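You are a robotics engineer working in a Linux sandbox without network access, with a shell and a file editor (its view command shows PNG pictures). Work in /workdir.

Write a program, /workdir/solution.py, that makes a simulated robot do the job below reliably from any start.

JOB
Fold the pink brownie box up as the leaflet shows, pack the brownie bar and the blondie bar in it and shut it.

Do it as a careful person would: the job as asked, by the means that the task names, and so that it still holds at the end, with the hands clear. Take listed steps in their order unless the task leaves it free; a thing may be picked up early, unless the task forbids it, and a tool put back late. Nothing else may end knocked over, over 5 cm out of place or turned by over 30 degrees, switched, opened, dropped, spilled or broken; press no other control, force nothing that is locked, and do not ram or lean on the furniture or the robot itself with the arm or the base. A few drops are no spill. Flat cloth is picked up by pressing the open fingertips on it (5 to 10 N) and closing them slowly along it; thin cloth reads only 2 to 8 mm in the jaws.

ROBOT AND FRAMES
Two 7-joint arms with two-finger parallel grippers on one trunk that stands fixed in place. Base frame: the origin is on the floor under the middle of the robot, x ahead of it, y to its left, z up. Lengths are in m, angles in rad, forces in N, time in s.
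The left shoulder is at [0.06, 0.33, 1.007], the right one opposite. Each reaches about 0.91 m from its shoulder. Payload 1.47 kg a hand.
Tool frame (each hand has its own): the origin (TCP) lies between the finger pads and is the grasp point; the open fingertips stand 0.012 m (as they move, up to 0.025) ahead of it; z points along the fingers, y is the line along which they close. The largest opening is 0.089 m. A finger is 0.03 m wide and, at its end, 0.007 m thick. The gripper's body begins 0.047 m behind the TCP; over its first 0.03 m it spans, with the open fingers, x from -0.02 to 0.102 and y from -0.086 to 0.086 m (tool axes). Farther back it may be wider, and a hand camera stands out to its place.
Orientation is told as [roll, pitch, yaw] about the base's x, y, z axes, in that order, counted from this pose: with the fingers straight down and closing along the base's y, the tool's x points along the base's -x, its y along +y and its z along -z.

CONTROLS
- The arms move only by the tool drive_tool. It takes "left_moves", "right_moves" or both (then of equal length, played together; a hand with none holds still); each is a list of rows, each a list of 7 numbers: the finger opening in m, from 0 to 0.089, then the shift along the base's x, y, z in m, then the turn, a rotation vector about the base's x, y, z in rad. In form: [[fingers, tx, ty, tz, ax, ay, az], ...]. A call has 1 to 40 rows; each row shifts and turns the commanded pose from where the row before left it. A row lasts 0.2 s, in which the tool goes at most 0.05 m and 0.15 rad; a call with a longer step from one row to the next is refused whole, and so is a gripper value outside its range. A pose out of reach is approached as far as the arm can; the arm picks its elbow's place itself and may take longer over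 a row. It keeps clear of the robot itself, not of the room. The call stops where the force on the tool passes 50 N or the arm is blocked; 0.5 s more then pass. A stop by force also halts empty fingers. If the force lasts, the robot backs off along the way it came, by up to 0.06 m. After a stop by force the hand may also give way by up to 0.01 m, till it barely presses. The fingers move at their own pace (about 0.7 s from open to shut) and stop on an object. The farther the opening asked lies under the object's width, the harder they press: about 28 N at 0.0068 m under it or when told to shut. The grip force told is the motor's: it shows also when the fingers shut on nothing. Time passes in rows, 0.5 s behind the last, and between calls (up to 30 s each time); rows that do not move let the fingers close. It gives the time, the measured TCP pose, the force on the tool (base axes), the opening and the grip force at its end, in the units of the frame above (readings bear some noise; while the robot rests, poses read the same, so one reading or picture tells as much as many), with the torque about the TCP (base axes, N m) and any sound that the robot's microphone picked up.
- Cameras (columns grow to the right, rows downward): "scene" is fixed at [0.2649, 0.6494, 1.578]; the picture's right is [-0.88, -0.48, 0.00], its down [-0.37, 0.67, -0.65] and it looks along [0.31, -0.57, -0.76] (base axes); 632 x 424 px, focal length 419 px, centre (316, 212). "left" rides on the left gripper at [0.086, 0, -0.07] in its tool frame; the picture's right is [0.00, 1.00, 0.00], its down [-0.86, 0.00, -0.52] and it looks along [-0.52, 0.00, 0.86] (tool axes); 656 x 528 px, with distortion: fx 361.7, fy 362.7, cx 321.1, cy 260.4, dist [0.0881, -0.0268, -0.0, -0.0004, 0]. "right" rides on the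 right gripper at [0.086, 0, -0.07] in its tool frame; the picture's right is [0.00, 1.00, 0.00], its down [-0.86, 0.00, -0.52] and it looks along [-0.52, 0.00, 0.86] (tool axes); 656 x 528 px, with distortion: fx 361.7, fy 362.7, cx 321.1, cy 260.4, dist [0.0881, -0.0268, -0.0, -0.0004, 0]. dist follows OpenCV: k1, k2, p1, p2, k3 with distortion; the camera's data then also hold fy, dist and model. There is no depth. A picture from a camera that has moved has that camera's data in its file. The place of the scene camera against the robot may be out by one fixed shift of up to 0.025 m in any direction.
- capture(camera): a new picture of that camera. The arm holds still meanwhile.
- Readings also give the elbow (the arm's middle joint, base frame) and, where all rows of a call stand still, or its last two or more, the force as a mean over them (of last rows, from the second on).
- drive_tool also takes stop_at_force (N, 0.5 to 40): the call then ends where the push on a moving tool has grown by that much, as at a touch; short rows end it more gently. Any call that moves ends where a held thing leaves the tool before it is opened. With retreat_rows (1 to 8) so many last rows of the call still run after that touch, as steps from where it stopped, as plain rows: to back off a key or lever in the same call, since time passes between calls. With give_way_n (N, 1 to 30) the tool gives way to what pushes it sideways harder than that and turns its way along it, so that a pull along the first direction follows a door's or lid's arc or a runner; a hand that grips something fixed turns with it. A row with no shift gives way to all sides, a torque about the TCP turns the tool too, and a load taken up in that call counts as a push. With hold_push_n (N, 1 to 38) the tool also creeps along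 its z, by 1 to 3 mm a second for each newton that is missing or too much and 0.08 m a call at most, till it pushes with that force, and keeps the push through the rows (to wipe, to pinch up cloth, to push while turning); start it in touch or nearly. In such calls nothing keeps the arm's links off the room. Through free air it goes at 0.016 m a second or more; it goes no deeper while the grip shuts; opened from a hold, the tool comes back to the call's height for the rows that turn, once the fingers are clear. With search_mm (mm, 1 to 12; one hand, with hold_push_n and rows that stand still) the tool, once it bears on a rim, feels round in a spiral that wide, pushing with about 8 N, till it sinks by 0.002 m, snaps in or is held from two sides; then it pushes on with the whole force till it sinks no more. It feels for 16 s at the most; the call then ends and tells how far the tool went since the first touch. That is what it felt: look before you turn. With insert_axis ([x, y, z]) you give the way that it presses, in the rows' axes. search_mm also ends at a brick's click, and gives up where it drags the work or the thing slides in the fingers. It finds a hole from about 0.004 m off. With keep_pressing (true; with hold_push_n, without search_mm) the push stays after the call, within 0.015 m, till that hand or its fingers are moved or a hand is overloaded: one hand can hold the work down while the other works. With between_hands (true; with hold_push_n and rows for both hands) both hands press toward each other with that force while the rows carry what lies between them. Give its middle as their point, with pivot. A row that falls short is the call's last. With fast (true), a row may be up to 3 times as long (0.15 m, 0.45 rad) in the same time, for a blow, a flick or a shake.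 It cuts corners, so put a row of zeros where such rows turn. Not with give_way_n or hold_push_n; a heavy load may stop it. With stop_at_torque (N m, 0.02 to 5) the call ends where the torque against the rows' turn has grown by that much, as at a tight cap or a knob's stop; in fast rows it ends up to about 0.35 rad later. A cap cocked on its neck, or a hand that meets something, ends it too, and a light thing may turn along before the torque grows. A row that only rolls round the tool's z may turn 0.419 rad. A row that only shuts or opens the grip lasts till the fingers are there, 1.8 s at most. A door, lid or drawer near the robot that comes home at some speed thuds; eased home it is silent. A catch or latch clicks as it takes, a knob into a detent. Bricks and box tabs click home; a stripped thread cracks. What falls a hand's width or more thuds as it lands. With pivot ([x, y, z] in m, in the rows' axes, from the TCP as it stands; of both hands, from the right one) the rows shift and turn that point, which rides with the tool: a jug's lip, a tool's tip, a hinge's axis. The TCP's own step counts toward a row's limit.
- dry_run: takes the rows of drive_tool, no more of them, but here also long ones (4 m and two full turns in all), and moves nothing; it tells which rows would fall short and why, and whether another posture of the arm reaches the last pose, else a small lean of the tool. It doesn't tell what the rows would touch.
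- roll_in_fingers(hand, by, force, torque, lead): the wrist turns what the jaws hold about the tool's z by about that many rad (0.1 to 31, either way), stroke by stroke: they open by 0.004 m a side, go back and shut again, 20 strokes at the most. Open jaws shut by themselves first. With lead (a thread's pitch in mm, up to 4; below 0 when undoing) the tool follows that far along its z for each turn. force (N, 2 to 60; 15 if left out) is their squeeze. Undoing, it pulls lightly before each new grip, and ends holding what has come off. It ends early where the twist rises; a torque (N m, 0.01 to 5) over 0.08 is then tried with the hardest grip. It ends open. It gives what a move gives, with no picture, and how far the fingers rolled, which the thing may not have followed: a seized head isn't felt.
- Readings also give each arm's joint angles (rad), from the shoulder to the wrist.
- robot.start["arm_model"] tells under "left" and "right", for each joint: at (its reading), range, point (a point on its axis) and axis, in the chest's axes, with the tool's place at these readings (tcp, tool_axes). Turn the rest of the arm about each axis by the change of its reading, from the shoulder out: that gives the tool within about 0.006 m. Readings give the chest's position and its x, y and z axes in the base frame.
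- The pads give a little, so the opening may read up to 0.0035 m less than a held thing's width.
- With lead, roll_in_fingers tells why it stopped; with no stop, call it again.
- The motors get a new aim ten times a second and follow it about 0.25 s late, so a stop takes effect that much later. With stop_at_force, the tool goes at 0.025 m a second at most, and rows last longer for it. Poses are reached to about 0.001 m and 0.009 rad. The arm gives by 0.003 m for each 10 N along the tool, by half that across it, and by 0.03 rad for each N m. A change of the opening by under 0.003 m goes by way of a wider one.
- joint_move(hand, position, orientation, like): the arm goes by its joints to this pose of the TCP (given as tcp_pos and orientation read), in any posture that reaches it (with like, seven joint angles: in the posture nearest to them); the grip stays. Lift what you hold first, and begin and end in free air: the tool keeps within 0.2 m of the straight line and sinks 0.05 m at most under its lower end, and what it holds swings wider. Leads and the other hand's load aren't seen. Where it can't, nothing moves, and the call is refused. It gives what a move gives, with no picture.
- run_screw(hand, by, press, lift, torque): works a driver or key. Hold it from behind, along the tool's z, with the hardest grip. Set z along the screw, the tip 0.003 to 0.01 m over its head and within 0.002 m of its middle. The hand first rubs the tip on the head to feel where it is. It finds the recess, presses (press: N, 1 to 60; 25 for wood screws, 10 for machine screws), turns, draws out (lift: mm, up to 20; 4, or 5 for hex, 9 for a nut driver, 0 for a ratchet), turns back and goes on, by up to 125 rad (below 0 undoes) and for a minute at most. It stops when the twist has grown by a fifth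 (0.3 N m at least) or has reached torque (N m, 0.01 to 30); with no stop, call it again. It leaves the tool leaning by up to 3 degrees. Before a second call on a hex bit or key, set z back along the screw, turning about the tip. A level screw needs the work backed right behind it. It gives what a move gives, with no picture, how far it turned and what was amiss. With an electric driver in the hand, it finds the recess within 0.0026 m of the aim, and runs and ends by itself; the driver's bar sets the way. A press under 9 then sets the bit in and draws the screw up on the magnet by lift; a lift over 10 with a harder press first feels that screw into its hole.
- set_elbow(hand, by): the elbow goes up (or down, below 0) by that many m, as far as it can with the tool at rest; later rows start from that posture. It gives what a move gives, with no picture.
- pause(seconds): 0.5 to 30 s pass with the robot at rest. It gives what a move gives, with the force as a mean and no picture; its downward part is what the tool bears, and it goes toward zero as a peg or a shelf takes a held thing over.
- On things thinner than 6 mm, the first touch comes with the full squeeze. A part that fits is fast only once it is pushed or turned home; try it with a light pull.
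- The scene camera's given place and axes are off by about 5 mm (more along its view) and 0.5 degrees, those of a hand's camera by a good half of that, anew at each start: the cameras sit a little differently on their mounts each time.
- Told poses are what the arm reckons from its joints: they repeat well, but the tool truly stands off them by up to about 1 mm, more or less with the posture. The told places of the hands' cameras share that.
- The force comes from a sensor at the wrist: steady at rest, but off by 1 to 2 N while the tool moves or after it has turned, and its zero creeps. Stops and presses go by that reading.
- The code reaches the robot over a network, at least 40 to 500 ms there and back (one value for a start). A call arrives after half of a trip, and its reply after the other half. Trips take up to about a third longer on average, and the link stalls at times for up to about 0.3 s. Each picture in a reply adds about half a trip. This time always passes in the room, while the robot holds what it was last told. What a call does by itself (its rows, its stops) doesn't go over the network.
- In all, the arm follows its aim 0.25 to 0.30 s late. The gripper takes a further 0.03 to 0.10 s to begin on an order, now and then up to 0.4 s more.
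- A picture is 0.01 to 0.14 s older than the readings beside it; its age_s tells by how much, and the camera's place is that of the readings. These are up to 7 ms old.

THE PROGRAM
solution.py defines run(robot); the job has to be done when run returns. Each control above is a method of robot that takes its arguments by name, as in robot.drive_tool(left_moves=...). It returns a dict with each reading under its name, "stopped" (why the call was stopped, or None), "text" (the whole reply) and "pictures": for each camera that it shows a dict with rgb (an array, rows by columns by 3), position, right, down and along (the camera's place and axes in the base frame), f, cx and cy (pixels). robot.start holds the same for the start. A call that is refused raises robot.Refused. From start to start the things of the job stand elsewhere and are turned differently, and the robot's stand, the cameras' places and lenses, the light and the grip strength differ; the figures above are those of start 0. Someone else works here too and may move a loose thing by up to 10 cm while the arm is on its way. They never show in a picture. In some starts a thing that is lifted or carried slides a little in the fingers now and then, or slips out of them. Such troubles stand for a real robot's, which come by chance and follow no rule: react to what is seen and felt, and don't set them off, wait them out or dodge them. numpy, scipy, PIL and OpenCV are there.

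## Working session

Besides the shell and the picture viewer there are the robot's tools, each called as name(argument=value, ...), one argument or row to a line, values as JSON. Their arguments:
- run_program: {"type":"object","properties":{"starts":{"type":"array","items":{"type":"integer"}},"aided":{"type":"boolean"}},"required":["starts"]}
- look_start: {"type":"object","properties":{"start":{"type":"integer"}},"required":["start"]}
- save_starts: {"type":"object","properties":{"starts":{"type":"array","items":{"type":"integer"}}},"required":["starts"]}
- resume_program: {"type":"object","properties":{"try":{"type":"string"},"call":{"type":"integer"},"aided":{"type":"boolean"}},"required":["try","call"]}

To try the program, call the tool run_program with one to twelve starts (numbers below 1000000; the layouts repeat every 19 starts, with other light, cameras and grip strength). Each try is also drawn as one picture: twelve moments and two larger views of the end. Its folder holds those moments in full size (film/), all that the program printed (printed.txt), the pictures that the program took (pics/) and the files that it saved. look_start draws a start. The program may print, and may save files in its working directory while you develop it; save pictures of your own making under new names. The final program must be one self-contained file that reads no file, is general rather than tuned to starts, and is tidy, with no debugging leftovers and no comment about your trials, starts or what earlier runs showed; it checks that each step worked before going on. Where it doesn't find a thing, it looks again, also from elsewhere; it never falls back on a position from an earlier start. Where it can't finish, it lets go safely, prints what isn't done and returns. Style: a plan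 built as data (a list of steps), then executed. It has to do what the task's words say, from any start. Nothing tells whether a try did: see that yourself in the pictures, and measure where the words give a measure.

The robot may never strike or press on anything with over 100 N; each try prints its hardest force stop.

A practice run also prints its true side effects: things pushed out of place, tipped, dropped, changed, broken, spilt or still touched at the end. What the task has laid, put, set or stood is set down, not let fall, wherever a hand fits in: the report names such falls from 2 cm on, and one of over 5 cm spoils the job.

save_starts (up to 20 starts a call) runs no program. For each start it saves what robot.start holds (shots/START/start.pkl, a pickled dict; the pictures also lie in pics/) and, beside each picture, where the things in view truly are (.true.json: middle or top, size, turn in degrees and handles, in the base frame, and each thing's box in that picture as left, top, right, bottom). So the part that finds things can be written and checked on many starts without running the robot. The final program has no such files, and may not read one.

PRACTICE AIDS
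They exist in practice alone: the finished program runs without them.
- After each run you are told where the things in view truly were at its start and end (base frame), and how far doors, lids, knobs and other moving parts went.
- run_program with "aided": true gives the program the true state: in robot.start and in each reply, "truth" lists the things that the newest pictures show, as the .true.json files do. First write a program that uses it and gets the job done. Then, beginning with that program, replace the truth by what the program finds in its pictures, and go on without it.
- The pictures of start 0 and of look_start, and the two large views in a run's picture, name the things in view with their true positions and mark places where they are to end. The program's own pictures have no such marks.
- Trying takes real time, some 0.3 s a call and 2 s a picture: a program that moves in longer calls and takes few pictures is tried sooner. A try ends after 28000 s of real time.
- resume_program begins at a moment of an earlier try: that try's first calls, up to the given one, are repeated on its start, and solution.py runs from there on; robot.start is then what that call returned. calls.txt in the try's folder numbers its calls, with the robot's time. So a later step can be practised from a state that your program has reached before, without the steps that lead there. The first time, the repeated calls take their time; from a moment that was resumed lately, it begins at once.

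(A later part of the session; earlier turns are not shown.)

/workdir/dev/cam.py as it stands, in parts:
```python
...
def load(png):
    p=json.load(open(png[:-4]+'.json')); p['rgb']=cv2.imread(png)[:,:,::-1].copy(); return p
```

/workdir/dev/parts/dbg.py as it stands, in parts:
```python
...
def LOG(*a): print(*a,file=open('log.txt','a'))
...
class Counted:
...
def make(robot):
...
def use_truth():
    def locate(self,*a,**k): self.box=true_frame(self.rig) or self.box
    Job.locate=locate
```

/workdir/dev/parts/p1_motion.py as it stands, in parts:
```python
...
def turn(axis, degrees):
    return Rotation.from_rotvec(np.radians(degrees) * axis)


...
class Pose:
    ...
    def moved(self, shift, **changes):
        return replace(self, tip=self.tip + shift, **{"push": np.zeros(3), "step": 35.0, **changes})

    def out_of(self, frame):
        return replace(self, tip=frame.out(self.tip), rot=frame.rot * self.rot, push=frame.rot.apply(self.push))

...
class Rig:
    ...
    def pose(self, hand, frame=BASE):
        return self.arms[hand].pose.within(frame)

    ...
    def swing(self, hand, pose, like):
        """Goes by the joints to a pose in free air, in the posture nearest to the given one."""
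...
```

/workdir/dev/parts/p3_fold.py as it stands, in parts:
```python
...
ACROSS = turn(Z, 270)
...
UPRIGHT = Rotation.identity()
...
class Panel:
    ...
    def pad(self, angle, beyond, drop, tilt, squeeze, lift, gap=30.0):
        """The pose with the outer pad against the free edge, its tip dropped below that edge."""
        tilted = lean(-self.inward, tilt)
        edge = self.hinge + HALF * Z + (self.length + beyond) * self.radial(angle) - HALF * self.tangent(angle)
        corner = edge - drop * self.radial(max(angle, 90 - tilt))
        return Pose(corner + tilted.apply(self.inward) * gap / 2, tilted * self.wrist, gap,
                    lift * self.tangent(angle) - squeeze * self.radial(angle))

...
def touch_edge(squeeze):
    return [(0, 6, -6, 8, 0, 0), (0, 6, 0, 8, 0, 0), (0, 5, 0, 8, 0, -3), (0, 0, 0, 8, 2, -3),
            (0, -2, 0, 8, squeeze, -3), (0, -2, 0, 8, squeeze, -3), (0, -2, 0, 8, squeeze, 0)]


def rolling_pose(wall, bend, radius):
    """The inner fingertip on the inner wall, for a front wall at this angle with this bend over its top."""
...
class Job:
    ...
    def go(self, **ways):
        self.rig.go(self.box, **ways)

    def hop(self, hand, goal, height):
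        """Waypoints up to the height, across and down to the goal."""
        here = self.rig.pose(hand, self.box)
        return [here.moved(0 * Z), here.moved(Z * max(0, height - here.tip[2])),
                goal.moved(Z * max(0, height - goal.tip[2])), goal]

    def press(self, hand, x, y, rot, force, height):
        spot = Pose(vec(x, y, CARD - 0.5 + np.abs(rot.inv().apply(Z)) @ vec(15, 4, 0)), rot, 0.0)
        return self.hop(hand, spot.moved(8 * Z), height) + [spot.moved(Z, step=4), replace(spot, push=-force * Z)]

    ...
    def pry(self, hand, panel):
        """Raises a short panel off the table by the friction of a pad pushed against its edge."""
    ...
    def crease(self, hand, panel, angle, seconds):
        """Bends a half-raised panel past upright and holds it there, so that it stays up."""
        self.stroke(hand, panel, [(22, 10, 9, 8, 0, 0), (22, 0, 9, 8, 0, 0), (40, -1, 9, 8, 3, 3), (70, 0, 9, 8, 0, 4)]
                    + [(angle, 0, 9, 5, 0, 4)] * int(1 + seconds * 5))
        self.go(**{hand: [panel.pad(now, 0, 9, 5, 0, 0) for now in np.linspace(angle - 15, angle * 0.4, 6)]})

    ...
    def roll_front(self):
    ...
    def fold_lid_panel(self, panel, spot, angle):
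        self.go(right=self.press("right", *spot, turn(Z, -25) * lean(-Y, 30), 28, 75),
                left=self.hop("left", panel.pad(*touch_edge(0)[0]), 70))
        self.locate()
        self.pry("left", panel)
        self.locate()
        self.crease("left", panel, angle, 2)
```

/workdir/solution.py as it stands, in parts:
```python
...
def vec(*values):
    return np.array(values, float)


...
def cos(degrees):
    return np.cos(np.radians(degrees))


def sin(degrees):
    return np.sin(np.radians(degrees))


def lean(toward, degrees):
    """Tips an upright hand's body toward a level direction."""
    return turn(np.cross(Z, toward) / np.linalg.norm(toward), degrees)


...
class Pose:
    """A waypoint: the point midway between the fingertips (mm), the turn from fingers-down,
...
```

```bash
cd /workdir/dev; cat parts/p1_motion.py; cat parts/p3_fold.py; cat parts/dbg.py; cat mk.py; cat main.py
```

```text
import re
import numpy as np
import cv2
from dataclasses import dataclass, field, replace
from scipy.optimize import least_squares
from scipy.spatial.transform import Rotation

HANDS = ("left", "right")
X, Y, Z = np.eye(3)


class Trouble(Exception):
    """A step that did not work."""


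def vec(*values):
    return np.array(values, float)


def turn(axis, degrees):
    return Rotation.from_rotvec(np.radians(degrees) * axis)


def cos(degrees):
    return np.cos(np.radians(degrees))


def sin(degrees):
    return np.sin(np.radians(degrees))


def lean(toward, degrees):
    """Tips an upright hand's body toward a level direction."""
    return turn(np.cross(Z, toward) / np.linalg.norm(toward), degrees)


@dataclass
class Frame:
    """A level frame: its origin in the base frame (mm) and its yaw (degrees)."""
    origin: np.ndarray
    yaw: float

    @property
    def rot(self):
        return turn(Z, self.yaw)

    def out(self, points):
        return self.origin + self.rot.apply(points)

    def into(self, points):
        return self.rot.inv().apply(points - self.origin)


BASE = Frame(np.zeros(3), 0.0)


# ---------------------------------------------------------------- motion

@dataclass
class Pose:
    """A waypoint: the point midway between the fingertips (mm), the turn from fingers-down,
    the opening (mm), the force to exert there (N) and the longest step per row (mm)."""
    tip: np.ndarray
    rot: Rotation
    gap: float
    push: np.ndarray = field(default_factory=lambda: np.zeros(3))
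    step: float = 35.0

    def moved(self, shift, **changes):
        return replace(self, tip=self.tip + shift, **{"push": np.zeros(3), "step": 35.0, **changes})

    def out_of(self, frame):
        return replace(self, tip=frame.out(self.tip), rot=frame.rot * self.rot, push=frame.rot.apply(self.push))

    def within(self, frame):
        back = frame.rot.inv()
        return replace(self, tip=frame.into(self.tip), rot=back * self.rot, push=back.apply(self.push))


def tip_length(gap):
    """How far the fingertips stand ahead of the TCP: the fingers swing on 55 mm links."""
    return np.sqrt(55.0 ** 2 - (gap / 2 - 8.95) ** 2) - 30.0


class Arm:
    """One arm: its kinematics, its springiness and the pose that it was last told."""
    JOINT_STIFFNESS = vec(1600, 1150, 800, 900, 1500, 650, 1500)
    GIVE_ALONG, GIVE_ACROSS = 0.26, 0.19

    def __init__(self, name, start):
        model = start["arm_model"][name]
        chest, axes = vec(*start["chest position"]), np.array(start["chest axes"])
        self.name = name
        self.zero = np.array(model["at"])
        self.limits = np.array(model["range"])
        self.points = chest + np.array(model["point"]) @ axes
        self.axes = np.array(model["axis"]) @ axes
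        self.axes /= np.linalg.norm(self.axes, axis=1)[:, None]
        self.tool_point = chest + np.array(model["tcp"]) @ axes
        self.tool_axes = (np.array(model["tool_axes"]) @ axes).T
        self.joints = self.zero
        self.adopt(start, float(np.clip(start[name + "_gripper_width"] * 1e3, 0, 88.9)))

    def adopt(self, reply, gap):
        """Takes the measured pose as the commanded one."""
        self.tcp = vec(*reply[self.name + "_tcp_pos"]) * 1e3
        self.rot = Rotation.from_euler("xyz", reply[self.name + "_orientation"])
        self.pose = Pose(self.tcp - self.rot.apply(Z) * tip_length(gap), self.rot, gap)

    def forward(self, joints):
        """The TCP (m), the tool's axes, the joints' points and the Jacobian."""
        rot, shift, points, axes = np.eye(3), np.zeros(3), [], []
        turns = Rotation.from_rotvec(self.axes * (joints - self.zero)[:, None]).as_matrix()
        for point, axis, own in zip(self.points, self.axes, turns):
            points.append(rot @ point + shift)
            axes.append(rot @ axis)
            shift, rot = shift + rot @ (point - own @ point), rot @ own
        tcp, points, axes = rot @ self.tool_point + shift, np.array(points), np.array(axes)
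        return tcp, rot @ self.tool_axes, points, np.vstack([np.cross(axes, tcp - points).T, axes.T])

    def compliance(self):
        """How far the tool gives under a force, in mm per N."""
        _, axes, _, jacobian = self.forward(self.joints)
        along = np.outer(axes[:, 2], axes[:, 2])
        return (1e3 * jacobian[:3] / self.JOINT_STIFFNESS @ jacobian[:3].T
                + self.GIVE_ALONG * along + self.GIVE_ACROSS * (np.eye(3) - along))

    def sample(self, waypoints):
        """Cuts the way through the waypoints into one pose per row."""
        poses, last = [], self.pose
        for goal in waypoints:
            swing = (goal.rot * last.rot.inv()).as_rotvec()
            count = max(1, int(np.ceil(max(np.linalg.norm(goal.tip - last.tip) / goal.step,
                                           np.linalg.norm(goal.push - last.push) / 10,
                                           np.linalg.norm(swing) / 0.14, abs(goal.gap - last.gap) / 24))))
            for part in np.arange(1, count + 1) / count:
                poses.append(Pose(last.tip + part * (goal.tip - last.tip),
                                  Rotation.from_rotvec(part * swing) * last.rot,
                                  last.gap + part * (goal.gap - last.gap),
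                                  last.push + part * (goal.push - last.push), goal.step + 1))
            last = goal
        return poses

    def rows(self, poses):
        """The rows for these poses; a push is made by aiming past the touch by the arm's give."""
        give, rows = self.compliance(), []
        for pose in poses:
            tcp = pose.tip + pose.rot.apply(Z) * tip_length(pose.gap) + give @ pose.push
            row = [pose.gap / 1e3, *(tcp - self.tcp) / 1e3, *(pose.rot * self.rot.inv()).as_rotvec()]
            rows.append([float(value) for value in row])
            self.tcp, self.rot, self.pose = tcp, pose.rot, pose
        return rows


class Rig:
    """Both arms, driven through waypoints."""

    def __init__(self, robot):
        self.robot = robot
        self.reply = robot.start
        self.arms = {hand: Arm(hand, robot.start) for hand in HANDS}
        self.heard = ""
        self.carrying = False
        self.note(robot.start)

    def note(self, reply):
        self.reply = reply
        self.heard += reply["text"]
        for hand, arm in self.arms.items():
            arm.joints = vec(*reply[hand + "_joint angles"])

    def pose(self, hand, frame=BASE):
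        return self.arms[hand].pose.within(frame)

    def force(self, hand, frame=BASE):
        return frame.rot.inv().apply(self.reply[hand + "_wrist_force"])

    def opening(self, hand):
        return self.reply[hand + "_gripper_width"] * 1e3

    def tip(self, hand, frame=BASE):
        """The measured point midway between the fingertips."""
        rot = Rotation.from_euler("xyz", self.reply[hand + "_orientation"])
        return frame.into(vec(*self.reply[hand + "_tcp_pos"]) * 1e3 - rot.apply(Z) * tip_length(self.opening(hand)))

    def go(self, frame, **ways):
        """Moves each named hand through its waypoints, given in the frame; the other keeps its pose and push."""
        ways = {hand: [pose.out_of(frame) for pose in ways.get(hand, ())] for hand in HANDS}
        while any(ways.values()):
            tracks = {hand: arm.sample(ways[hand]) or [arm.pose] for hand, arm in self.arms.items()}
            total = max(map(len, tracks.values()))
            for track in tracks.values():
                track += [track[-1]] * (total - len(track))
            done = min(40, total)
            self.note(self.robot.drive_tool(**{hand + "_moves": self.arms[hand].rows(track[:done])
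                                               for hand, track in tracks.items()}))
            stop = self.reply["stopped"] or ("a pose is out of reach" if "out of reach" in self.reply["text"] else "")
            if stop:
                for arm in self.arms.values():
                    arm.adopt(self.reply, arm.pose.gap)
                if "left the tool" not in stop or self.carrying:
                    raise Trouble(stop)
                row = re.search(r"row (\d+)", stop)
                done = min(int(row.group(1)) if row else done, total - 1)
                for hand, arm in self.arms.items():
                    arm.adopt(self.reply, tracks[hand][done].gap)
            ways = {hand: track[done:] for hand, track in tracks.items()}

    def swing(self, hand, pose, like):
        """Goes by the joints to a pose in free air, in the posture nearest to the given one."""
        arm = self.arms[hand]
        tcp = pose.tip + pose.rot.apply(Z) * tip_length(arm.pose.gap)
        self.note(self.robot.joint_move(hand=hand, position=(tcp / 1e3).tolist(),
                                        orientation=pose.rot.as_euler("xyz").tolist(), like=list(like)))
        arm.adopt(self.reply, arm.pose.gap)
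        if self.reply["stopped"]:
            raise Trouble(self.reply["stopped"])
        arm.tcp, arm.rot, arm.pose = tcp, pose.rot, replace(pose, gap=arm.pose.gap)


# ---------------------------------------------------------------- folding

CARD = 2.8
HALF = CARD / 2
ACROSS = turn(Z, 270)
ALONG = turn(Z, 180)
UPRIGHT = Rotation.identity()
OTHER = {"left": "right", "right": "left"}


@dataclass
class Panel:
    hinge: np.ndarray
    inward: np.ndarray
    length: float
    wrist: Rotation

    def radial(self, angle):
        return -self.inward * cos(angle) + Z * sin(angle)

    def tangent(self, angle):
        return self.inward * sin(angle) + Z * cos(angle)

    def pad(self, angle, beyond, drop, tilt, squeeze, lift, gap=30.0):
        """The pose with the outer pad against the free edge, its tip dropped below that edge."""
        tilted = lean(-self.inward, tilt)
        edge = self.hinge + HALF * Z + (self.length + beyond) * self.radial(angle) - HALF * self.tangent(angle)
        corner = edge - drop * self.radial(max(angle, 90 - tilt))
        return Pose(corner + tilted.apply(self.inward) * gap / 2, tilted * self.wrist, gap,
                    lift * self.tangent(angle) - squeeze * self.radial(angle))

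    def stroke(self, stations):
        """One pose per row through the stations, each given as the arguments of pad."""
        stations, poses = np.array(stations, float), [self.pad(*stations[0])]
        for last, goal in zip(stations, stations[1:]):
            count = max(1, int(np.ceil(np.max(np.abs(goal - last) / vec(6, 5, 5, 6, 7, 7)))))
            poses += [self.pad(*station) for station in np.linspace(last, goal, count + 1)[1:]]
        return poses


def touch_edge(squeeze):
    return [(0, 6, -6, 8, 0, 0), (0, 6, 0, 8, 0, 0), (0, 5, 0, 8, 0, -3), (0, 0, 0, 8, 2, -3),
            (0, -2, 0, 8, squeeze, -3), (0, -2, 0, 8, squeeze, -3), (0, -2, 0, 8, squeeze, 0)]


def rolling_pose(wall, bend, radius):
    """The inner fingertip on the inner wall, for a front wall at this angle with this bend over its top."""
    def along(angle):
        return vec(0, -cos(angle), sin(angle))
    tilt = np.interp(bend, (90, 160), (20, 0))
    tilted, outward = lean(-Y, tilt), along(wall + bend - 90)
    stand_off = HALF - np.min(tilted.apply([[0, 0, 0], [0, 4, 0], [0, 7, 1.5]]) @ outward)
    corner = (vec(0, -81.5, HALF) + 48 * along(wall) + 7 * along(wall + min(0.8 * bend, 70))
              + radius * along(wall + bend) + stand_off * outward)
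    gap = 56.0 if bend < 95 else (corner[1] + 83.5) / cos(tilt)
    return Pose(corner - tilted.apply(Y) * gap / 2, tilted, gap)


class Job:
    def __init__(self, robot):
        self.rig = Rig(robot)
        self.box = None

    def go(self, **ways):
        self.rig.go(self.box, **ways)

    def hop(self, hand, goal, height):
        """Waypoints up to the height, across and down to the goal."""
        here = self.rig.pose(hand, self.box)
        return [here.moved(0 * Z), here.moved(Z * max(0, height - here.tip[2])),
                goal.moved(Z * max(0, height - goal.tip[2])), goal]

    def press(self, hand, x, y, rot, force, height):
        spot = Pose(vec(x, y, CARD - 0.5 + np.abs(rot.inv().apply(Z)) @ vec(15, 4, 0)), rot, 0.0)
        return self.hop(hand, spot.moved(8 * Z), height) + [spot.moved(Z, step=4), replace(spot, push=-force * Z)]

    def stroke(self, hand, panel, stations):
        """Runs a stroke while the other hand braces the card against it; gives the force at its end."""
        hold, poses = self.rig.pose(OTHER[hand], self.box), panel.stroke(stations)
        brace = [replace(hold, push=hold.push[2] * Z - 0.6 * (pose.push @ panel.inward) * panel.inward) for pose in poses]
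        self.go(**{hand: poses, OTHER[hand]: brace})
        return self.rig.force(hand)

    def pry(self, hand, panel):
        """Raises a short panel off the table by the friction of a pad pushed against its edge."""
        for _ in range(3):
            loaded = self.stroke(hand, panel, touch_edge(14) + [(14, -2, 0, 8, 14, 4.3), (60, -2, 0, 8, 14, 4.3)])
            free = self.stroke(hand, panel, [(60, 0, 0, 8, 0, 0), (50, 10, 0, 8, 0, 0), (22, 12, 0, 8, 0, 0)])
            if np.linalg.norm(loaded - free) > 2:
                return
        raise Trouble("the edge does not come off the table")

    def crease(self, hand, panel, angle, seconds):
        """Bends a half-raised panel past upright and holds it there, so that it stays up."""
        self.stroke(hand, panel, [(22, 10, 9, 8, 0, 0), (22, 0, 9, 8, 0, 0), (40, -1, 9, 8, 3, 3), (70, 0, 9, 8, 0, 4)]
                    + [(angle, 0, 9, 5, 0, 4)] * int(1 + seconds * 5))
        self.go(**{hand: [panel.pad(now, 0, 9, 5, 0, 0) for now in np.linspace(angle - 15, angle * 0.4, 6)]})

    def fold_side(self, side):
        panel = Panel(vec(76 * side, 22, 0), -side * X, 46, lean(Y, 0) * ACROSS)
        self.go(right=self.press("right", -35 * side, -22, lean(-Y, 30), 28, 20),
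                left=self.hop("left", panel.pad(*touch_edge(0)[0]), 70))
        self.locate()
        self.pry("left", panel)
        self.locate()
        self.crease("left", panel, 135, 6)

    def fold_ear(self, hand, wrist, side, end):
        hinge = vec(80 * side, 78 * end, 16)
        half = np.abs(wrist.apply([15, 7, 0]))

        def at(angle, off=0.0):
            along, normal = vec(-side * sin(angle), end * cos(angle), 0), vec(side * cos(angle), end * sin(angle), 0)
            return Pose(hinge + (45 - 11 * min(1, angle / 60)) * along + (HALF + off + np.abs(normal) @ half) * normal, lean(end * Y, 12) * wrist, 0.0)
        self.go(**{hand: self.hop(hand, at(0, 14), 70)})
        way = [at(angle) for angle in np.linspace(0, 150, 13)]
        self.go(**{hand: way + way[-1:] * 15})
        self.go(**{hand: [at(angle) for angle in (140, 115, 90, 65)] + [at(65).moved(52 * Z)]})

    def raise_front(self):
        panel = Panel(vec(0, -81.5, 0), Y, 99.5, UPRIGHT)
        self.go(right=self.hop("right", panel.pad(*touch_edge(0)[0]), 80))
        self.locate()
        self.stroke("right", panel, touch_edge(7) + [(6, -2, 0, 8, 7, 0.4), (17, -3, 0, 8, 7, 1), (2, -2, 0, 8, 7, 0), (2, 6, 0, 8, 0, 0)])
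        self.stroke("right", panel, touch_edge(5) + [(15, -3, 2, 25, 5, 1), (40, -3, 9, 25, 0, 2)])
        self.stroke("right", panel, [(45, -3, 9, 25, 0, 2), (55, -2, 9, 20, 0, 2), (75, -2, 9, 8, 0, 2)] + [(94, -2, 9, 8, 0, 2)] * 8)
        self.go(right=[panel.pad(now, 0, 9, 8, 0, 0) for now in np.linspace(80, 35, 4)])

    def roll_front(self):
        self.go(right=self.hop("right", rolling_pose(30, 0, 52), 110) + [rolling_pose(wall, 0, 34) for wall in range(45, 91, 9)])
        for group in ((10, 20, 30, 40, 50, 60), (70, 80, 90), (100, 110), (120, 130), (140, 150), (160,), (170,), (180,)):
            self.go(right=[rolling_pose(90, bend, np.interp(bend, (0, 70, 180), (34, 41, 39))) for bend in group])
        pinch = self.rig.pose("right", self.box)
        self.go(right=[replace(pinch, gap=0.0)])
        self.go(right=[replace(pinch, gap=0.0, push=-15 * Z)])
        self.go(right=[replace(pinch, gap=24.0)])

    def press_back_ears(self):
        touch = Pose(vec(0, 82, 52), ACROSS, 88.9, step=6)
        self.go(left=self.hop("left", touch.moved(12 * Z), 75))
        self.go(left=[touch, replace(touch, push=-6 * Z), Pose(vec(0, 82, 43), ACROSS, 77, -6 * Z, step=5),
                      Pose(vec(0, 82, 36.5), ACROSS, 77, -11 * Z, step=5)])

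    def fold_lid_panel(self, panel, spot, angle):
        self.go(right=self.press("right", *spot, turn(Z, -25) * lean(-Y, 30), 28, 75),
                left=self.hop("left", panel.pad(*touch_edge(0)[0]), 70))
        self.locate()
        self.pry("left", panel)
        self.locate()
        self.crease("left", panel, angle, 2)


np.set_printoptions(precision=1,suppress=True,linewidth=200)
import sys
SH={'left side':'LS','right side':'RS','left front ear':'LFE','right front ear':'RFE','left back ear':'LBE','right back ear':'RBE','front wall':'FW','wall top':'WT','inner wall':'IW','back wall':'BW','lid':'LID','left lid wing':'LW','right lid wing':'RW','lid flap':'FL'}
def LOG(*a): print(*a,file=open('log.txt','a'))
def truth(rig): return {t['name']:t for t in rig.reply.get('truth',[])}
def true_frame(rig):
    T=truth(rig); b=T.get('pink brownie box')
    if b is None: return None
    M={'left side':(-76.2,0.4),'right side':(76.2,0.4),'front wall':(0,-81.5),'back wall':(0,81.5)}
    P=[(M[k],T['pink brownie box '+k]['pivot'][:2]) for k in M if 'pink brownie box '+k in T]+[((0,0),b['centre'][:2])]
    a=np.array([complex(*p[0]) for p in P]); c=np.array([complex(*p[1]) for p in P])*1e3
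    y=np.degrees(np.angle(np.sum((c-c.mean())*np.conj(a-a.mean())))) if len(P)>2 else b['yaw']
    y=np.clip(y,b['yaw']-.5,b['yaw']+.5); o=c.mean()-a.mean()*np.exp(1j*np.radians(y))
    return Frame(vec(o.real,o.imag,783.8),float(y))
_seen={}
def logstate(rig,frame,hands,tag):
    T=truth(rig); o=f"{rig.reply['t']} #{_calls[0]} {tag} "+' '.join(f"{h[0]}{rig.tip(h,frame)}g{rig.opening(h):.0f} F{rig.force(h,frame)}" for h in hands)
    for h in HANDS:
        if h not in hands and rig.arms[h].pose.push.any(): o+=f" {h[0]}F{rig.force(h,frame)}"
        if rig.reply[h+'_elbow'][2]<1.02: o+=f" ELBOW{h[0]}{rig.reply[h+'_elbow'][2]}"
    f=true_frame(rig)
    if f: o+=f" box{frame.into(f.origin)[:2]}{f.yaw-frame.yaw:.1f}"+(f" tilt{T['pink brownie box']['tilt']}" if T['pink brownie box']['tilt'] else '')
    for k,v in SH.items():
        t=T.get('pink brownie box '+k)
        if t and abs(t['now']-_seen.get(v,0))>1.5: _seen[v]=t['now']; o+=f" {v}={t['now']:.0f}"
    LOG(o.replace('  ',' ').replace('  ',' '),*[l[:150] for l in rig.reply['text'].split('\n') if not l.startswith(('t:','left_','right_','left joints','right joints','chest','truth'))])
    open('joints.txt','a').write(repr({**{k:v for k,v in rig.reply.items() if k not in('text','pictures','arm_model')},'tag':tag,'call':_calls[0],'frame':(frame.origin.tolist(),float(frame.yaw)),'cmd':{h:(a.tcp.tolist(),a.rot.as_rotvec().tolist(),a.pose.tip.tolist(),float(a.pose.gap),a.pose.push.tolist()) for h,a in rig.arms.items()}})+'\n')
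_go=Rig.go
def _logged(self,frame,**ways):
    f=sys._getframe(1)
    if f.f_code.co_name=='go': f=f.f_back
    try: _go(self,frame,**ways)
    finally: logstate(self,frame,[h for h in HANDS if h in ways],f.f_code.co_name)
Rig.go=_logged
_calls=[0]
class Counted:
    def __init__(s,r): s._r=r; s.start=dict(r.start); s.Refused=r.Refused
    def __getattr__(s,k):
        def f(**kw):
            _calls[0]+=1; return getattr(s._r,k)(**kw)
        return f
def make(robot):
    robot=Counted(robot)
    if RESUME: robot.start.setdefault('arm_model',RESUME['arm_model']); _calls[0]=RESUME['call']
    job=Job(robot)
    if RESUME:
        for h,a in job.rig.arms.items():
            c=RESUME['cmd'][h]; a.tcp=vec(*c[0]); a.rot=Rotation.from_rotvec(c[1]); a.pose=Pose(vec(*c[2]),a.rot,c[3],vec(*c[4]))
        job.box=Frame(vec(*RESUME['frame'][0]),RESUME['frame'][1])
    return job
def use_truth():
    def locate(self,*a,**k): self.box=true_frame(self.rig) or self.box
    Job.locate=locate
# usage: mk.py main.py [try call]  -> solution.py (debug build; with resume state)
import sys,glob,pickle,re
s=''.join(open(f).read() for f in sorted(glob.glob('/workdir/dev/parts/p[0-8]*.py')))+open('/workdir/dev/parts/dbg.py').read()
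R=None
if len(sys.argv)>2:
    d=glob.glob(f'/workdir/runs/{sys.argv[2]}*')[0]
    R=[x for x in map(eval,open(d+'/joints.txt')) if x['call']==int(sys.argv[3])][-1]
    R={k:R[k] for k in('cmd','frame','call','extra') if k in R}
    R['arm_model']=pickle.load(open('/workdir/shots/%d/start.pkl'%(int(d.split('start')[-1])%19),'rb'))['arm_model']
open('/workdir/solution.py','w').write(s+f'RESUME={R!r}\n'+open(sys.argv[1]).read())
def run(robot):
    use_truth(); job=make(robot); job.locate()
    job.go(right=[Pose(vec(0,-78,8),UPRIGHT,24)])
    job.go(right=[Pose(vec(0,-78,65),UPRIGHT,24)])
    r=job.rig.robot.set_elbow(hand='right',by=-0.05); LOG(r['text'][:900]); job.rig.note(r)
    job.rig.robot.capture(camera='right')
    job.go(right=[Pose(vec(0,-76,60),UPRIGHT,0)])
    for f in (3,8,14,22,32): job.go(right=[Pose(vec(0,-76,51),UPRIGHT,0,-f*Z,4)])
    job.go(right=[Pose(vec(0,-76,70),UPRIGHT,0)])
    job.go(left=[job.rig.pose('left',job.box).moved(50*Z)]*12)
    job.rig.robot.capture(camera='right')
```

```bash
cd /workdir/dev; cat clear.py; cat cam.py; cat q.py; cat log.sh; cat kin.py; cat ortho.py; ls ../runs/032_start7 ../runs/032_start7/*/ ; tail -15 ../runs/032_start7/log.txt
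```

```text
import numpy as np
from scipy.spatial import cKDTree
def _box(x0,x1,y0,y1,z0,z1,s=6):
    g=np.stack(np.meshgrid(*[np.linspace(a,b,max(2,int((b-a)/s)+2)) for a,b in((x0,x1),(y0,y1),(z0,z1))],indexing='ij'),-1)
    m=np.ones(g.shape[:3],bool); m[1:-1,1:-1,1:-1]=0; return g[m]
def _cyl(r,z0,z1,s=8):
    a,z=np.meshgrid(np.linspace(0,2*np.pi,int(2*np.pi*r/s)),np.arange(z0,z1,s)); return np.c_[r*np.cos(a.ravel()),r*np.sin(a.ravel()),z.ravel()]
# hand frame: upright, yaw 0, origin at the closed tip; camera toward -x
BODY=np.vstack([_box(-22,22,-52,52,71,85),_box(-32,32,-52,52,85,98),_box(-40,40,-52,52,98,130),_box(-112,-80,-21,21,91,130),_box(-90,-30,-7,7,120,170),_box(30,65,-23,23,110,158),_cyl(40,130,280)])
def hand(pose):
    g=pose.gap/2; L=np.sqrt(55**2-(g-8.95)**2)-30
    f=np.vstack([_box(-15,15,g,g+7,0,12,4),_box(-15,15,g,g+11,12,38,4),_box(-15,15,g,g+25,38,52),_box(-18,18,g,g+42,52,80)])
    return pose.tip+pose.rot.apply(np.vstack([f,f*[1,-1,1],BODY+[0,0,L-24.3]]))
def gap(a,b):
    A,B=hand(a),hand(b); d,i=cKDTree(A).query(B); k=d.argmin(); return round(d[k]),B[k].round()
import numpy as np, cv2, json, pickle
def K(p): return np.array([[p['f'],0,p['cx']],[0,p.get('fy',p['f']),p['cy']],[0,0,1.]])
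def D(p): return np.array(p.get('dist',np.zeros(5)),float)
def Rm(p): return np.array([p['right'],p['down'],p['along']],float)
def proj(p,X):
    X=np.atleast_2d(np.array(X,float)); c=(X-np.array(p['position']))@Rm(p).T
    return cv2.projectPoints(c.reshape(-1,1,3),np.zeros(3),np.zeros(3),K(p),D(p))[0].reshape(-1,2)
def ray(p,uv):
    n=cv2.undistortPoints(np.array(uv,float).reshape(-1,1,2),K(p),D(p)).reshape(-1,2)
    return np.c_[n,np.ones(len(n))]@Rm(p)
def hit(p,uv,z):
    r=ray(p,uv); o=np.array(p['position']); return o+r*((z-o[2])/r[:,2])[:,None]
def load(png):
    p=json.load(open(png[:-4]+'.json')); p['rgb']=cv2.imread(png)[:,:,::-1].copy(); return p
import sys,glob,numpy as np
d=glob.glob(f'/workdir/runs/{sys.argv[1]}*')[0]
for x in map(eval,open(d+'/joints.txt')):
    if x['call']>=int(sys.argv[2]):
        T={t['name'][17:]:t for t in x.get('truth',[])}
        print(x['call'],x['left_gripper_force'],x['right_gripper_width'],x['right_gripper_force'],[T[k]['now'] for k in sys.argv[3:] if k in T])
date +%T; cat $(ls -d /workdir/runs/* | tail -1)/log.txt
import numpy as np, pickle
from scipy.spatial.transform import Rotation as Rot
class Kin:
    def __init__(s,start,h):
        m=start['arm_model'][h]; o=np.array(start['chest position'])
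        s.q0=np.array(m['at']); s.P=np.array(m['point'])+o; s.A=np.array(m['axis']); s.A/=np.linalg.norm(s.A,axis=1)[:,None]
        s.t=np.array(m['tcp'])+o; s.T=np.array(m['tool_axes']).T; s.lim=np.array(m['range'])
    def fk(s,q):
        R=np.eye(3); t=np.zeros(3); P=[];A=[]
        for p,a,Rj in zip(s.P,s.A,Rot.from_rotvec(s.A*(np.array(q)-s.q0)[:,None]).as_matrix()):
            P.append(R@p+t); A.append(R@a); t=t+R@(p-Rj@p); R=R@Rj
        return R@s.t+t,R@s.T,np.array(P),np.array(A)
    def jac(s,q):
        t,R,P,A=s.fk(q); return np.r_[np.cross(A,t-P).T,A.T]
from cam import *
def ortho(p,c,yaw,z,xr,yr,res):
    xs=np.arange(xr[0],xr[1],res); ys=np.arange(yr[0],yr[1],res)
    Y,X=np.meshgrid(ys,xs)   # rows: x, cols: y
    cs,sn=np.cos(yaw),np.sin(yaw)
    P=np.stack([c[0]+cs*X-sn*Y,c[1]+sn*X+cs*Y,np.full_like(X,z)],-1)
    uv=proj(p,P.reshape(-1,3)).reshape(*X.shape,2).astype(np.float32)
    return cv2.remap(p['rgb'],uv[...,0],uv[...,1],cv2.INTER_CUBIC)
if __name__=='__main__':
    ims=[]
    for n,yr in ((11,(-.2,-.02)),(13,(-.02,.06)),(15,(.06,.2)),(18,(.2,.35))):
        p=load(f'../runs/002_start7/pics/{n:03d}_left.png')
        ims.append(ortho(p,(0.491,0.127),np.radians(-7.9),0.787,(-.14,.14),(yr[0],yr[1]-1e-6),1/3000))
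    im=np.concatenate(ims,1); print(im.shape)
    cv2.imwrite('../m.png',im[:,:,::-1])
../runs/032_start7:
calls.txt
film
film.png
joints.txt
log.txt
pics
printed.txt
solution.py

../runs/032_start7/film/:
00_152s.png
01_152s.png
02_160s.png
03_160s.png
04_160s.png
05_160s.png
06_170s.png
07_170s.png
08_170s.png
09_170s.png
10_170s.png
11_170s.png

../runs/032_start7/pics/:
084_right.json
084_right.png
096_right.json
096_right.png
right_ft_torque: [0.01, 0.03, -0.01]
right_gripper_width: 0.0241
right_gripper_force: 0.1
right_joint angles: [2.916, -1.51, -1.337, 1.656, -1.489, 1.798, -1.576]
right_elbow: [0.3561, -0.345, 1.0369]
chest position: [-0.0002, -0.0001, 1.007]
chest axes: [[1.0, 0.0, 0.0002], [0.0, 1.0, 0.0001], [-0.0002, -0.0001, 1.0]]
160.2 #58 run r[ 0.4 -76.4 59.1]g0 F[-0.1 -0.1 0.1] lF[-4.9 -2.8 9.7] box[0. 0.]0.0
161.5 #59 run r[ -0. -76.1 51.7]g0 F[0.2 0.9 4.6] lF[-4.8 -2.6 9.8] box[0. 0.]0.0
162.3 #60 run r[ -0.2 -76.1 51. ]g0 F[-0.1 1.7 8.2] lF[-4.8 -2.9 9.9] box[0. 0.]0.0 WT=80 IW=99 heard: click, click
163.2 #61 run r[ -0.2 -76.2 50.9]g0 F[-0.6 -0.3 13.7] lF[-4.7 -2.7 9.7] box[0. 0.]0.0
164.0 #62 run r[ -0.3 -76. 50.7]g0 F[-0.1 0.3 20.3] lF[-4.7 -2.6 9.5] box[0. 0.]0.0
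164.9 #63 run r[ -0.2 -75.7 50. ]g0 F[ 1.2 0.9 27.6] lF[-4.7 -2.7 9.4] box[0. 0.]0.0 WT=90 IW=89
166.3 #64 run r[ 0. -76.2 69.8]g0 F[-0.1 -0.2 0. ] lF[-4.7 -2.8 9.7] box[0. 0.]0.0
170.1 #66 run l[-2.1 79.6 85.1]g76 F[-4.5 -2.9 -0.2] box[-0.8 -0.1]0.2 LBE=85 RBE=83
```

View /workdir/runs/032_start7/film.png

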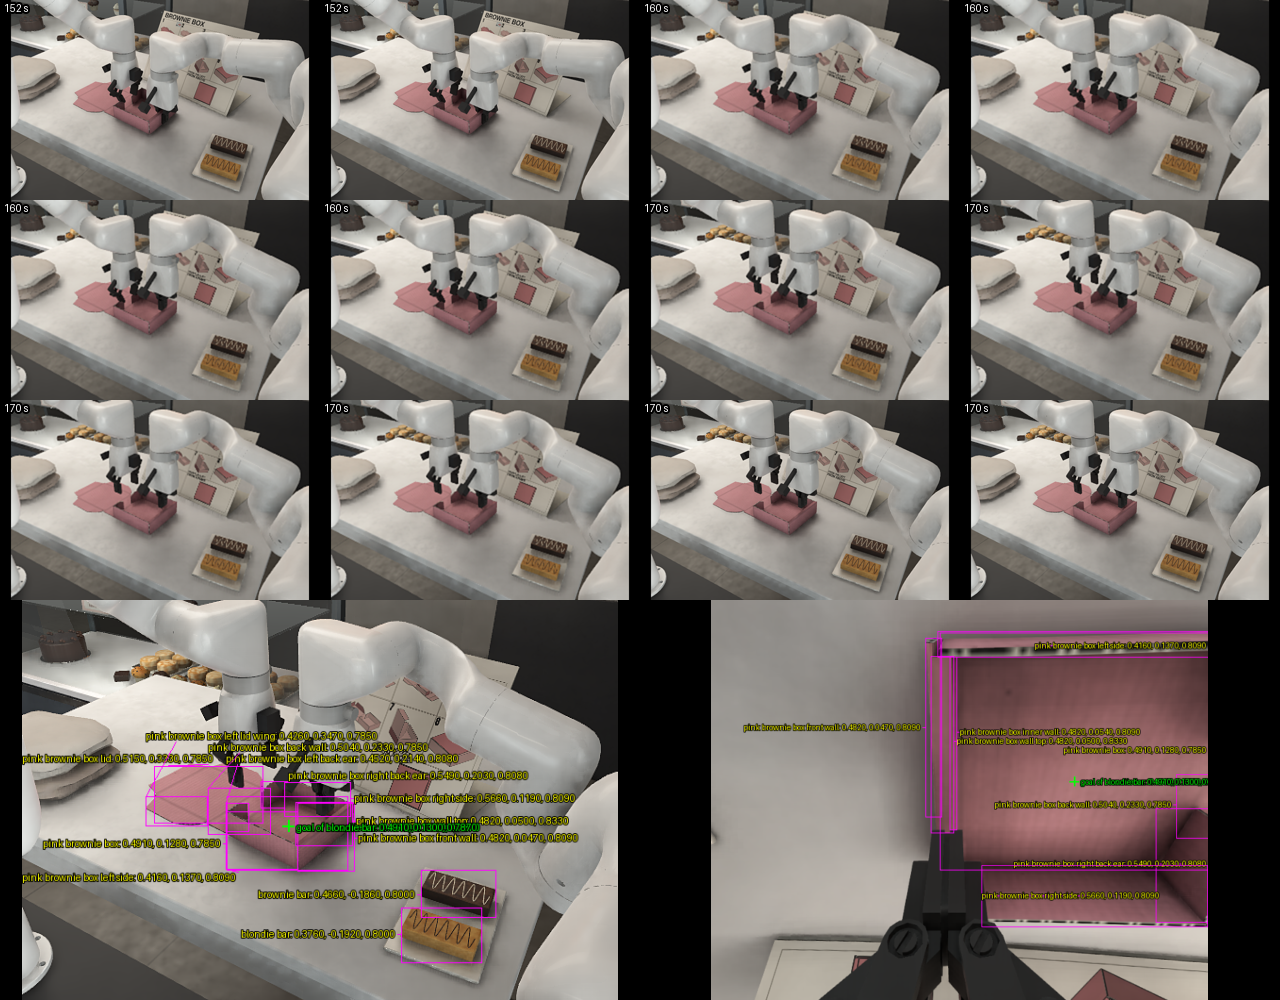

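```bash
cd /workdir; cat runs/032_start7/printed.txt | head -30; ls runs; python3 - <<'E'
import json
for t in json.load(open('/workdir/shots/7/pics/000_scene.true.json')): print(t)
E
```

```text
002_start7
003_start7
004_start7
005_start7
006_start7
007_start7
008_start7
009_start7
010_start7
011_start7
012_start7
013_start7
014_start7
015_start7
016_start14
017_start2
018_start7
019_start7
020_start7
021_start7
022_start7
023_start7
024_start7
025_start7
026_start7
027_start7
028_start7
029_start7
030_start7
031_start7
032_start7
time_s
things
```

```bash
cd /workdir; python3 - <<'E'
import json
d=json.load(open('/workdir/shots/7/pics/000_scene.true.json'))
for t in d['things']: print(t)
E
python3 - <<'E'
s=open('/workdir/dev/parts/p3_fold.py').read()
a=s.index("    def roll_front(self):"); b=s.index("    def press_back_ears")
s=s[:a]+'''    def roll_front(self):
        self.go(right=self.hop("right", rolling_pose(30, 0, 52), 110) + [rolling_pose(wall, 0, 34) for wall in range(45, 91, 9)])
        self.go(right=[rolling_pose(90, bend, np.interp(bend, (0, 70, 180), (34, 41, 39))) for bend in range(10, 91, 10)])
        for group in ((100, 110), (120, 130), (140, 150)):
            self.go(right=[rolling_pose(90, bend, np.interp(bend, (0, 70, 180), (34, 41, 39))) for bend in group])
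        for station in ((-49, 12, 4), (-52, 6, 8), (-56, 6, 8), (-60, 8, 8, 0), (-66, 9, 8, 0), (-72, 10, 6, 0), (-74, 10, 0, 0), (-74, 7, 0, 0),
                        (-74, 7, 0, 0, 10), (-74, 6, 6, 0, 12), (-74, 5, 10, 0, 12)):
            self.go(right=[pinching_pose(*station)])
        self.go(right=[Pose(vec(0, -78, 8), UPRIGHT, 24)])

    def click_front(self):
        self.go(right=[Pose(vec(0, -78, 65), UPRIGHT, 24), Pose(vec(0, -76, 60), UPRIGHT, 0)])
        self.go(right=[Pose(vec(0, -76, 51), UPRIGHT, 0, -force * Z, 4) for force in (3, 8, 14, 22, 32, 32, 32)])
        self.go(right=[Pose(vec(0, -76, 70), UPRIGHT, 0)])

'''+s[b:]
s=s.replace('''class Job:''','''def pinching_pose(y, z, tilt, told=None, press=0.0):
    """The inner fingertip at this place by the inner wall's foot, the outer finger behind the front wall."""
    tilted, gap = lean(Y, tilt), (y + 83 + 38 * sin(tilt)) / cos(tilt)
    return Pose(vec(0, y, z) - tilted.apply(Y) * gap / 2, tilted, gap if told is None else told, -press * Z)


class Job:''')
open('/workdir/dev/parts/p3_fold.py','w').write(s)
E
tail -22 runs/029_start7/solution.py;  tail -12 runs/030_start7/solution.py
```

```text
{'name': 'pink brownie box', 'centre': [0.491, 0.127, 0.785], 'size': [0.153, 0.163, 0.003], 'yaw': -8.0, 'tilt': 0, 'foot_top_z': [0.784, 0.787], 'box': [217, 207, 351, 287]}
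{'name': 'brownie bar', 'centre': [0.466, -0.186, 0.8], 'size': [0.1, 0.046, 0.02], 'yaw': 94.0, 'tilt': 0, 'foot_top_z': [0.79, 0.81], 'box': [423, 286, 502, 336]}
{'name': 'pink brownie box inside', 'top': [0.492, 0.129, 0.787], 'size': [0.126, 0.126], 'yaw': -8.0}
{'name': 'blondie bar', 'centre': [0.376, -0.192, 0.8], 'size': [0.1, 0.046, 0.02], 'yaw': 94.0, 'tilt': 0, 'foot_top_z': [0.79, 0.81], 'box': [402, 326, 487, 384]}
{'name': 'serving slab', 'centre': [0.421, -0.189, 0.787], 'size': [0.13, 0.19, 0.006], 'yaw': 94.0, 'tilt': 0, 'foot_top_z': [0.784, 0.79], 'box': [383, 283, 514, 407]}
{'name': 'pink brownie box left side', 'centre': [0.392, 0.14, 0.785], 'moves': 'turns', 'axis': [0.13, 0.99, 0.0], 'pivot': [0.416, 0.137, 0.785], 'now': -0.0, 'shut_open': [90.0, 0.0], 'box': [197, 247, 291, 303]}
{'name': 'pink brownie box left front ear', 'centre': [0.377, 0.034, 0.785], 'handles': [[0.384, 0.01, 0.785]], 'moves': 'turns', 'axis': [-0.99, 0.13, 0.0], 'pivot': [0.381, 0.063, 0.785], 'now': -0.0, 'shut_open': [90.0, 0.0], 'box': [272, 286, 321, 316]}
{'name': 'pink brownie box left back ear', 'centre': [0.406, 0.245, 0.785], 'handles': [[0.418, 0.264, 0.785]], 'moves': 'turns', 'axis': [0.99, -0.13, 0.0], 'pivot': [0.402, 0.218, 0.785], 'now': 0.0, 'shut_open': [90.0, 0.0], 'box': [180, 236, 217, 261]}
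{'name': 'pink brownie box inner wall', 'centre': [0.47, -0.032, 0.785], 'handles': [[0.468, -0.047, 0.785]], 'moves': 'turns', 'axis': [-0.99, 0.13, 0.0], 'pivot': [0.473, -0.008, 0.785], 'now': 0.0, 'shut_open': [90.0, 0.0], 'box': [323, 252, 401, 313]}
{'name': 'pink brownie box front wall', 'centre': [0.477, 0.022, 0.785], 'moves': 'turns', 'axis': [-0.99, 0.13, 0.0], 'pivot': [0.481, 0.046, 0.785], 'now': -0.0, 'shut_open': [90.0, 0.0], 'box': [293, 239, 376, 300]}
{'name': 'pink brownie box wall top', 'centre': [0.474, -0.005, 0.785], 'moves': 'turns', 'axis': [-0.99, 0.13, 0.0], 'pivot': [0.474, -0.002, 0.785], 'now': -0.0, 'shut_open': [90.0, 0.0], 'box': [320, 251, 377, 301]}
{'name': 'pink brownie box back wall', 'centre': [0.506, 0.232, 0.785], 'moves': 'turns', 'axis': [0.99, -0.13, 0.0], 'pivot': [0.502, 0.208, 0.785], 'now': -0.0, 'shut_open': [90.0, 0.0], 'box': [198, 199, 278, 247]}
{'name': 'pink brownie box left lid wing', 'centre': [0.43, 0.346, 0.785], 'handles': [[0.418, 0.359, 0.785]], 'moves': 'turns', 'axis': [0.13, 0.99, 0.0], 'pivot': [0.448, 0.341, 0.785], 'now': 0.0, 'shut_open': [90.0, 0.0], 'box': [133, 207, 197, 238]}
{'name': 'pink brownie box right side', 'centre': [0.591, 0.113, 0.785], 'moves': 'turns', 'axis': [-0.13, -0.99, 0.0], 'pivot': [0.567, 0.117, 0.785], 'now': -0.0, 'shut_open': [90.0, 0.0], 'box': [280, 197, 366, 239]}
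{'name': 'pink brownie box right front ear', 'centre': [0.577, 0.007, 0.785], 'handles': [[0.569, -0.015, 0.785]], 'moves': 'turns', 'axis': [-0.99, 0.13, 0.0], 'pivot': [0.581, 0.036, 0.785], 'now': -0.0, 'shut_open': [90.0, 0.0], 'box': [351, 227, 391, 252]}
{'name': 'pink brownie box lid', 'centre': [0.519, 0.331, 0.785], 'moves': 'turns', 'axis': [0.99, -0.13, 0.0], 'pivot': [0.509, 0.255, 0.785], 'now': 0.0, 'shut_open': [90.0, 0.0], 'box': [143, 175, 257, 235]}
def make(robot):
    robot=Counted(robot)
    if RESUME: robot.start.setdefault('arm_model',RESUME['arm_model']); _calls[0]=RESUME['call']
    job=Job(robot)
    if RESUME:
        for h,a in job.rig.arms.items():
            c=RESUME['cmd'][h]; a.tcp=vec(*c[0]); a.rot=Rotation.from_rotvec(c[1]); a.pose=Pose(vec(*c[2]),a.rot,c[3],vec(*c[4]))
        job.box=Frame(vec(*RESUME['frame'][0]),RESUME['frame'][1])
    return job
def use_truth():
    def locate(self,*a,**k): self.box=true_frame(self.rig) or self.box
    Job.locate=locate
RESUME={'cmd': {'left': ([498.35624950040454, 209.01103131009168, 830.8300893881785], [-0.0, -0.0, -1.6943406459489898], [501.08516600573904, 208.416223912693, 820.3], 77.0, [0.0, 0.0, -11.0]), 'right': ([482.36043727522684, 57.62527407445383, 825.9663811428593], [0.04980310173988252, -0.003080364162709696, -0.1235187038705859], [482.5120839402195, 58.846490412652585, 801.309058488132], 29.599806074381952, [0.0, 0.0, 0.0])}, 'frame': ([490.980283155414, 127.041219503592, 783.8], -7.0785680703467895), 'call': 42, 'arm_model': {'left': {'at': [1.06744, -0.41713, -0.39532, 2.1005, -0.15848, 1.43012, -2.41746], 'range': [[-3.05433, 3.05433], [-2.02458, 2.05949], [-3.05433, 3.05433], [-0.05236, 3.15905], [-3.05433, 3.05433], [-1.65806, 3.10669], [-3.05433, 3.05433]], 'point': [[0.06, 0.33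, 0.0], [0.06, 0.33, 0.0], [0.0027, 0.434, 0.2679], [0.0418, 0.4049, 0.2875], [0.3117, 0.1821, 0.3156], [0.3117, 0.1821, 0.3156], [0.3687, 0.1316, 0.2187]], 'axis': [[0.0, 0.0, -1.0], [0.876, 0.4824, 0.0], [0.1955, -0.3549, -0.9142], [0.6385, 0.7536, -0.1561], [-0.7411, 0.6568, 0.1393], [0.6633, 0.7484, 0.0003], [-0.0009, 0.0004, 1.0]], 'slides': [False, False, False, False, False, False, False], 'tcp': [0.3688, 0.1316, 0.0689], 'tool_axes': [[-1.0, 0.0009, -0.0009], [0.0009, 1.0, -0.0004], [0.0009, -0.0004, -1.0]]}, 'right': {'at': [1.4015, -0.5688, -0.82432, 2.13524, -0.41137, 1.42925, -2.41623], 'range': [[-3.05433, 3.05433], [-2.02458, 2.05949], [-3.05433, 3.05433], [-0.05236, 3.15905], [-3.05433, 3.05433], [-1.65806, 3.10669], [-3.05433, 3.05433]], 'point': [[0.06, -0.33, 0.0], [0.06, -0.33, 0.0], [0.0334, -0.4856, 0.2469], [0.0765, -0.4624, 0.2661], [0.3584, -0.2543, 0.2879], [0.3584, -0.2543, 0.2879], [0.4153, -0.204, 0.1909]], 'axis': [[0.0, 0.0, 1.0], [-0.9857, 0.1684, 0.0], [-0.0907, -0.5309, 0.8425], [-0.5652, 0.724, 0.3954], [0.7413, 0.6561, -0.1416], [-0.6628, 0.7488, -0.0004], [-0.0001, -0.0007, -1.0]], 'slides': [False, False, False, False, False, False, False], 'tcp': [0.4153, -0.2041, 0.0411], 'tool_axes': [[-1.0, 0.0008, 0.0001], [0.0008, 1.0, -0.0007], [-0.0001, -0.0007, -1.0]]}}}
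def run(robot):
    use_truth(); job=make(robot); job.locate()
    def P(y,z,tilt,told=None):
        r=lean(Y,tilt); gap=(y+83+40*sin(tilt))/cos(tilt); return Pose(vec(0,y,z)-r.apply([0,gap/2,0]),r,gap if told is None else told)
    for a in ((-49,12,4),(-52,6,8),(-56,6,8),(-60,8,8,0),(-66,9,8,0),(-72,10,6,0),(-74,10,0,0),(-74,7,0,0)):
        job.go(right=[P(*a)])
    job.go(right=[P(-74,7,0,24)])
    job.go(right=[P(-74,70,0,24)])
    job.rig.robot.capture(camera='right')
def use_truth():
    def locate(self,*a,**k): self.box=true_frame(self.rig) or self.box
    Job.locate=locate
RESUME={'cmd': {'left': ([498.35611285378513, 209.0129990892966, 830.831819416004], [-0.0, -0.0, -1.6943406459489898], [501.08516600573904, 208.416223912693, 820.3], 77.0, [0.0, 0.0, -11.0]), 'right': ([481.5430899662724, 49.91054839087431, 815.0669098069901], [-3.5651275415985996e-33, 3.854191936863351e-34, -0.12051667090867435], [481.5430899662724, 49.91054839087431, 790.8], 0.0, [0.0, 0.0, 0.0])}, 'frame': ([490.9807639765396, 127.84116053575566, 783.8], -6.905096604034108), 'call': 50, 'arm_model': {'left': {'at': [1.06744, -0.41713, -0.39532, 2.1005, -0.15848, 1.43012, -2.41746], 'range': [[-3.05433, 3.05433], [-2.02458, 2.05949], [-3.05433, 3.05433], [-0.05236, 3.15905], [-3.05433, 3.05433], [-1.65806, 3.10669], [-3.05433, 3.05433]], 'point': [[0.06, 0.33, 0.0], [0.06, 0.33, 0.0], [0.0027, 0.434, 0.2679], [0.0418, 0.4049, 0.2875], [0.3117, 0.1821, 0.3156], [0.3117, 0.1821, 0.3156], [0.3687, 0.1316, 0.2187]], 'axis': [[0.0, 0.0, -1.0], [0.876, 0.4824, 0.0], [0.1955, -0.3549, -0.9142], [0.6385, 0.7536, -0.1561], [-0.7411, 0.6568, 0.1393], [0.6633, 0.7484, 0.0003], [-0.0009, 0.0004, 1.0]], 'slides': [False, False, False, False, False, False, False], 'tcp': [0.3688, 0.1316, 0.0689], 'tool_axes':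 [[-1.0, 0.0009, -0.0009], [0.0009, 1.0, -0.0004], [0.0009, -0.0004, -1.0]]}, 'right': {'at': [1.4015, -0.5688, -0.82432, 2.13524, -0.41137, 1.42925, -2.41623], 'range': [[-3.05433, 3.05433], [-2.02458, 2.05949], [-3.05433, 3.05433], [-0.05236, 3.15905], [-3.05433, 3.05433], [-1.65806, 3.10669], [-3.05433, 3.05433]], 'point': [[0.06, -0.33, 0.0], [0.06, -0.33, 0.0], [0.0334, -0.4856, 0.2469], [0.0765, -0.4624, 0.2661], [0.3584, -0.2543, 0.2879], [0.3584, -0.2543, 0.2879], [0.4153, -0.204, 0.1909]], 'axis': [[0.0, 0.0, 1.0], [-0.9857, 0.1684, 0.0], [-0.0907, -0.5309, 0.8425], [-0.5652, 0.724, 0.3954], [0.7413, 0.6561, -0.1416], [-0.6628, 0.7488, -0.0004], [-0.0001, -0.0007, -1.0]], 'slides': [False, False, False, False, False, False, False], 'tcp': [0.4153, -0.2041, 0.0411], 'tool_axes': [[-1.0, 0.0008, 0.0001], [0.0008, 1.0, -0.0007], [-0.0001, -0.0007, -1.0]]}}}
def run(robot):
    use_truth(); job=make(robot); job.locate()
    def P(y,z,tilt,told=None,f=0):
        r=lean(Y,tilt); gap=(y+83+37*sin(tilt))/cos(tilt); return Pose(vec(0,y,z)-r.apply([0,gap/2,0]),r,gap if told is None else told,-f*Z)
    for a in ((-74,7,0,0,10),(-74,6,6,0,12),(-74,5,12,0,12),(-74,4,18,0,12),(-74,4,24,0,12)):
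        job.go(right=[P(*a)])
    job.go(right=[P(-74,6,20,44)])
    job.rig.robot.capture(camera='right')
```

```bash
cd /workdir; python3 - <<'E'
s=open('/workdir/dev/parts/p3_fold.py').read()
a=s.index("    def fold_lid_panel")
s=s[:a]+'''    def fold_lid_panel(self, panel, spot, yaw, angle):
        self.go(right=self.press("right", *spot, turn(Z, yaw) * lean(-Y, 30), 28, 75),
                left=self.hop("left", panel.pad(*touch_edge(0)[0]), 70))
        self.locate()
        self.pry("left", panel)
        self.locate()
        self.crease("left", panel, angle, 3)


'''
open('/workdir/dev/parts/p3_fold.py','w').write(s)
E
cat > dev/main.py <<'E'
def run(robot):
    use_truth(); job=make(robot); job.locate(); rig=job.rig
    job.go(right=[Pose(vec(0,-76,120),UPRIGHT,0),Pose(vec(0,-200,200),UPRIGHT,0)])
    rig.swing('right',Pose(vec(0,-200,200),UPRIGHT,0).out_of(job.box),[0.2,0,0.2,2.0,0,1.2,-2.6]); LOG(rig.reply['text'])
    near=Panel(vec(-71.8,235,0),X,37.7,ACROSS); far=Panel(vec(71.8,235,0),-X,37.7,ACROSS)
    job.go(left=job.hop('left',near.pad(*touch_edge(0)[0]),80))
    job.fold_lid_panel(near,(35,190),0,135)
    LOG(rig.arms['right'].joints,rig.arms['left'].joints)
    job.go(right=[rig.pose('right',job.box).moved(30*Z)])
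    job.go(right=[rig.pose('right',job.box).moved(vec(0,-40,50))])
    job.go(left=job.hop('left',far.pad(*touch_edge(0)[0]),60))
    job.fold_lid_panel(far,(-10,185),-25,135)
    LOG(rig.arms['right'].joints,rig.arms['left'].joints)
E
python3 dev/mk.py dev/main.py 032 66
```

```text
(no output)
```

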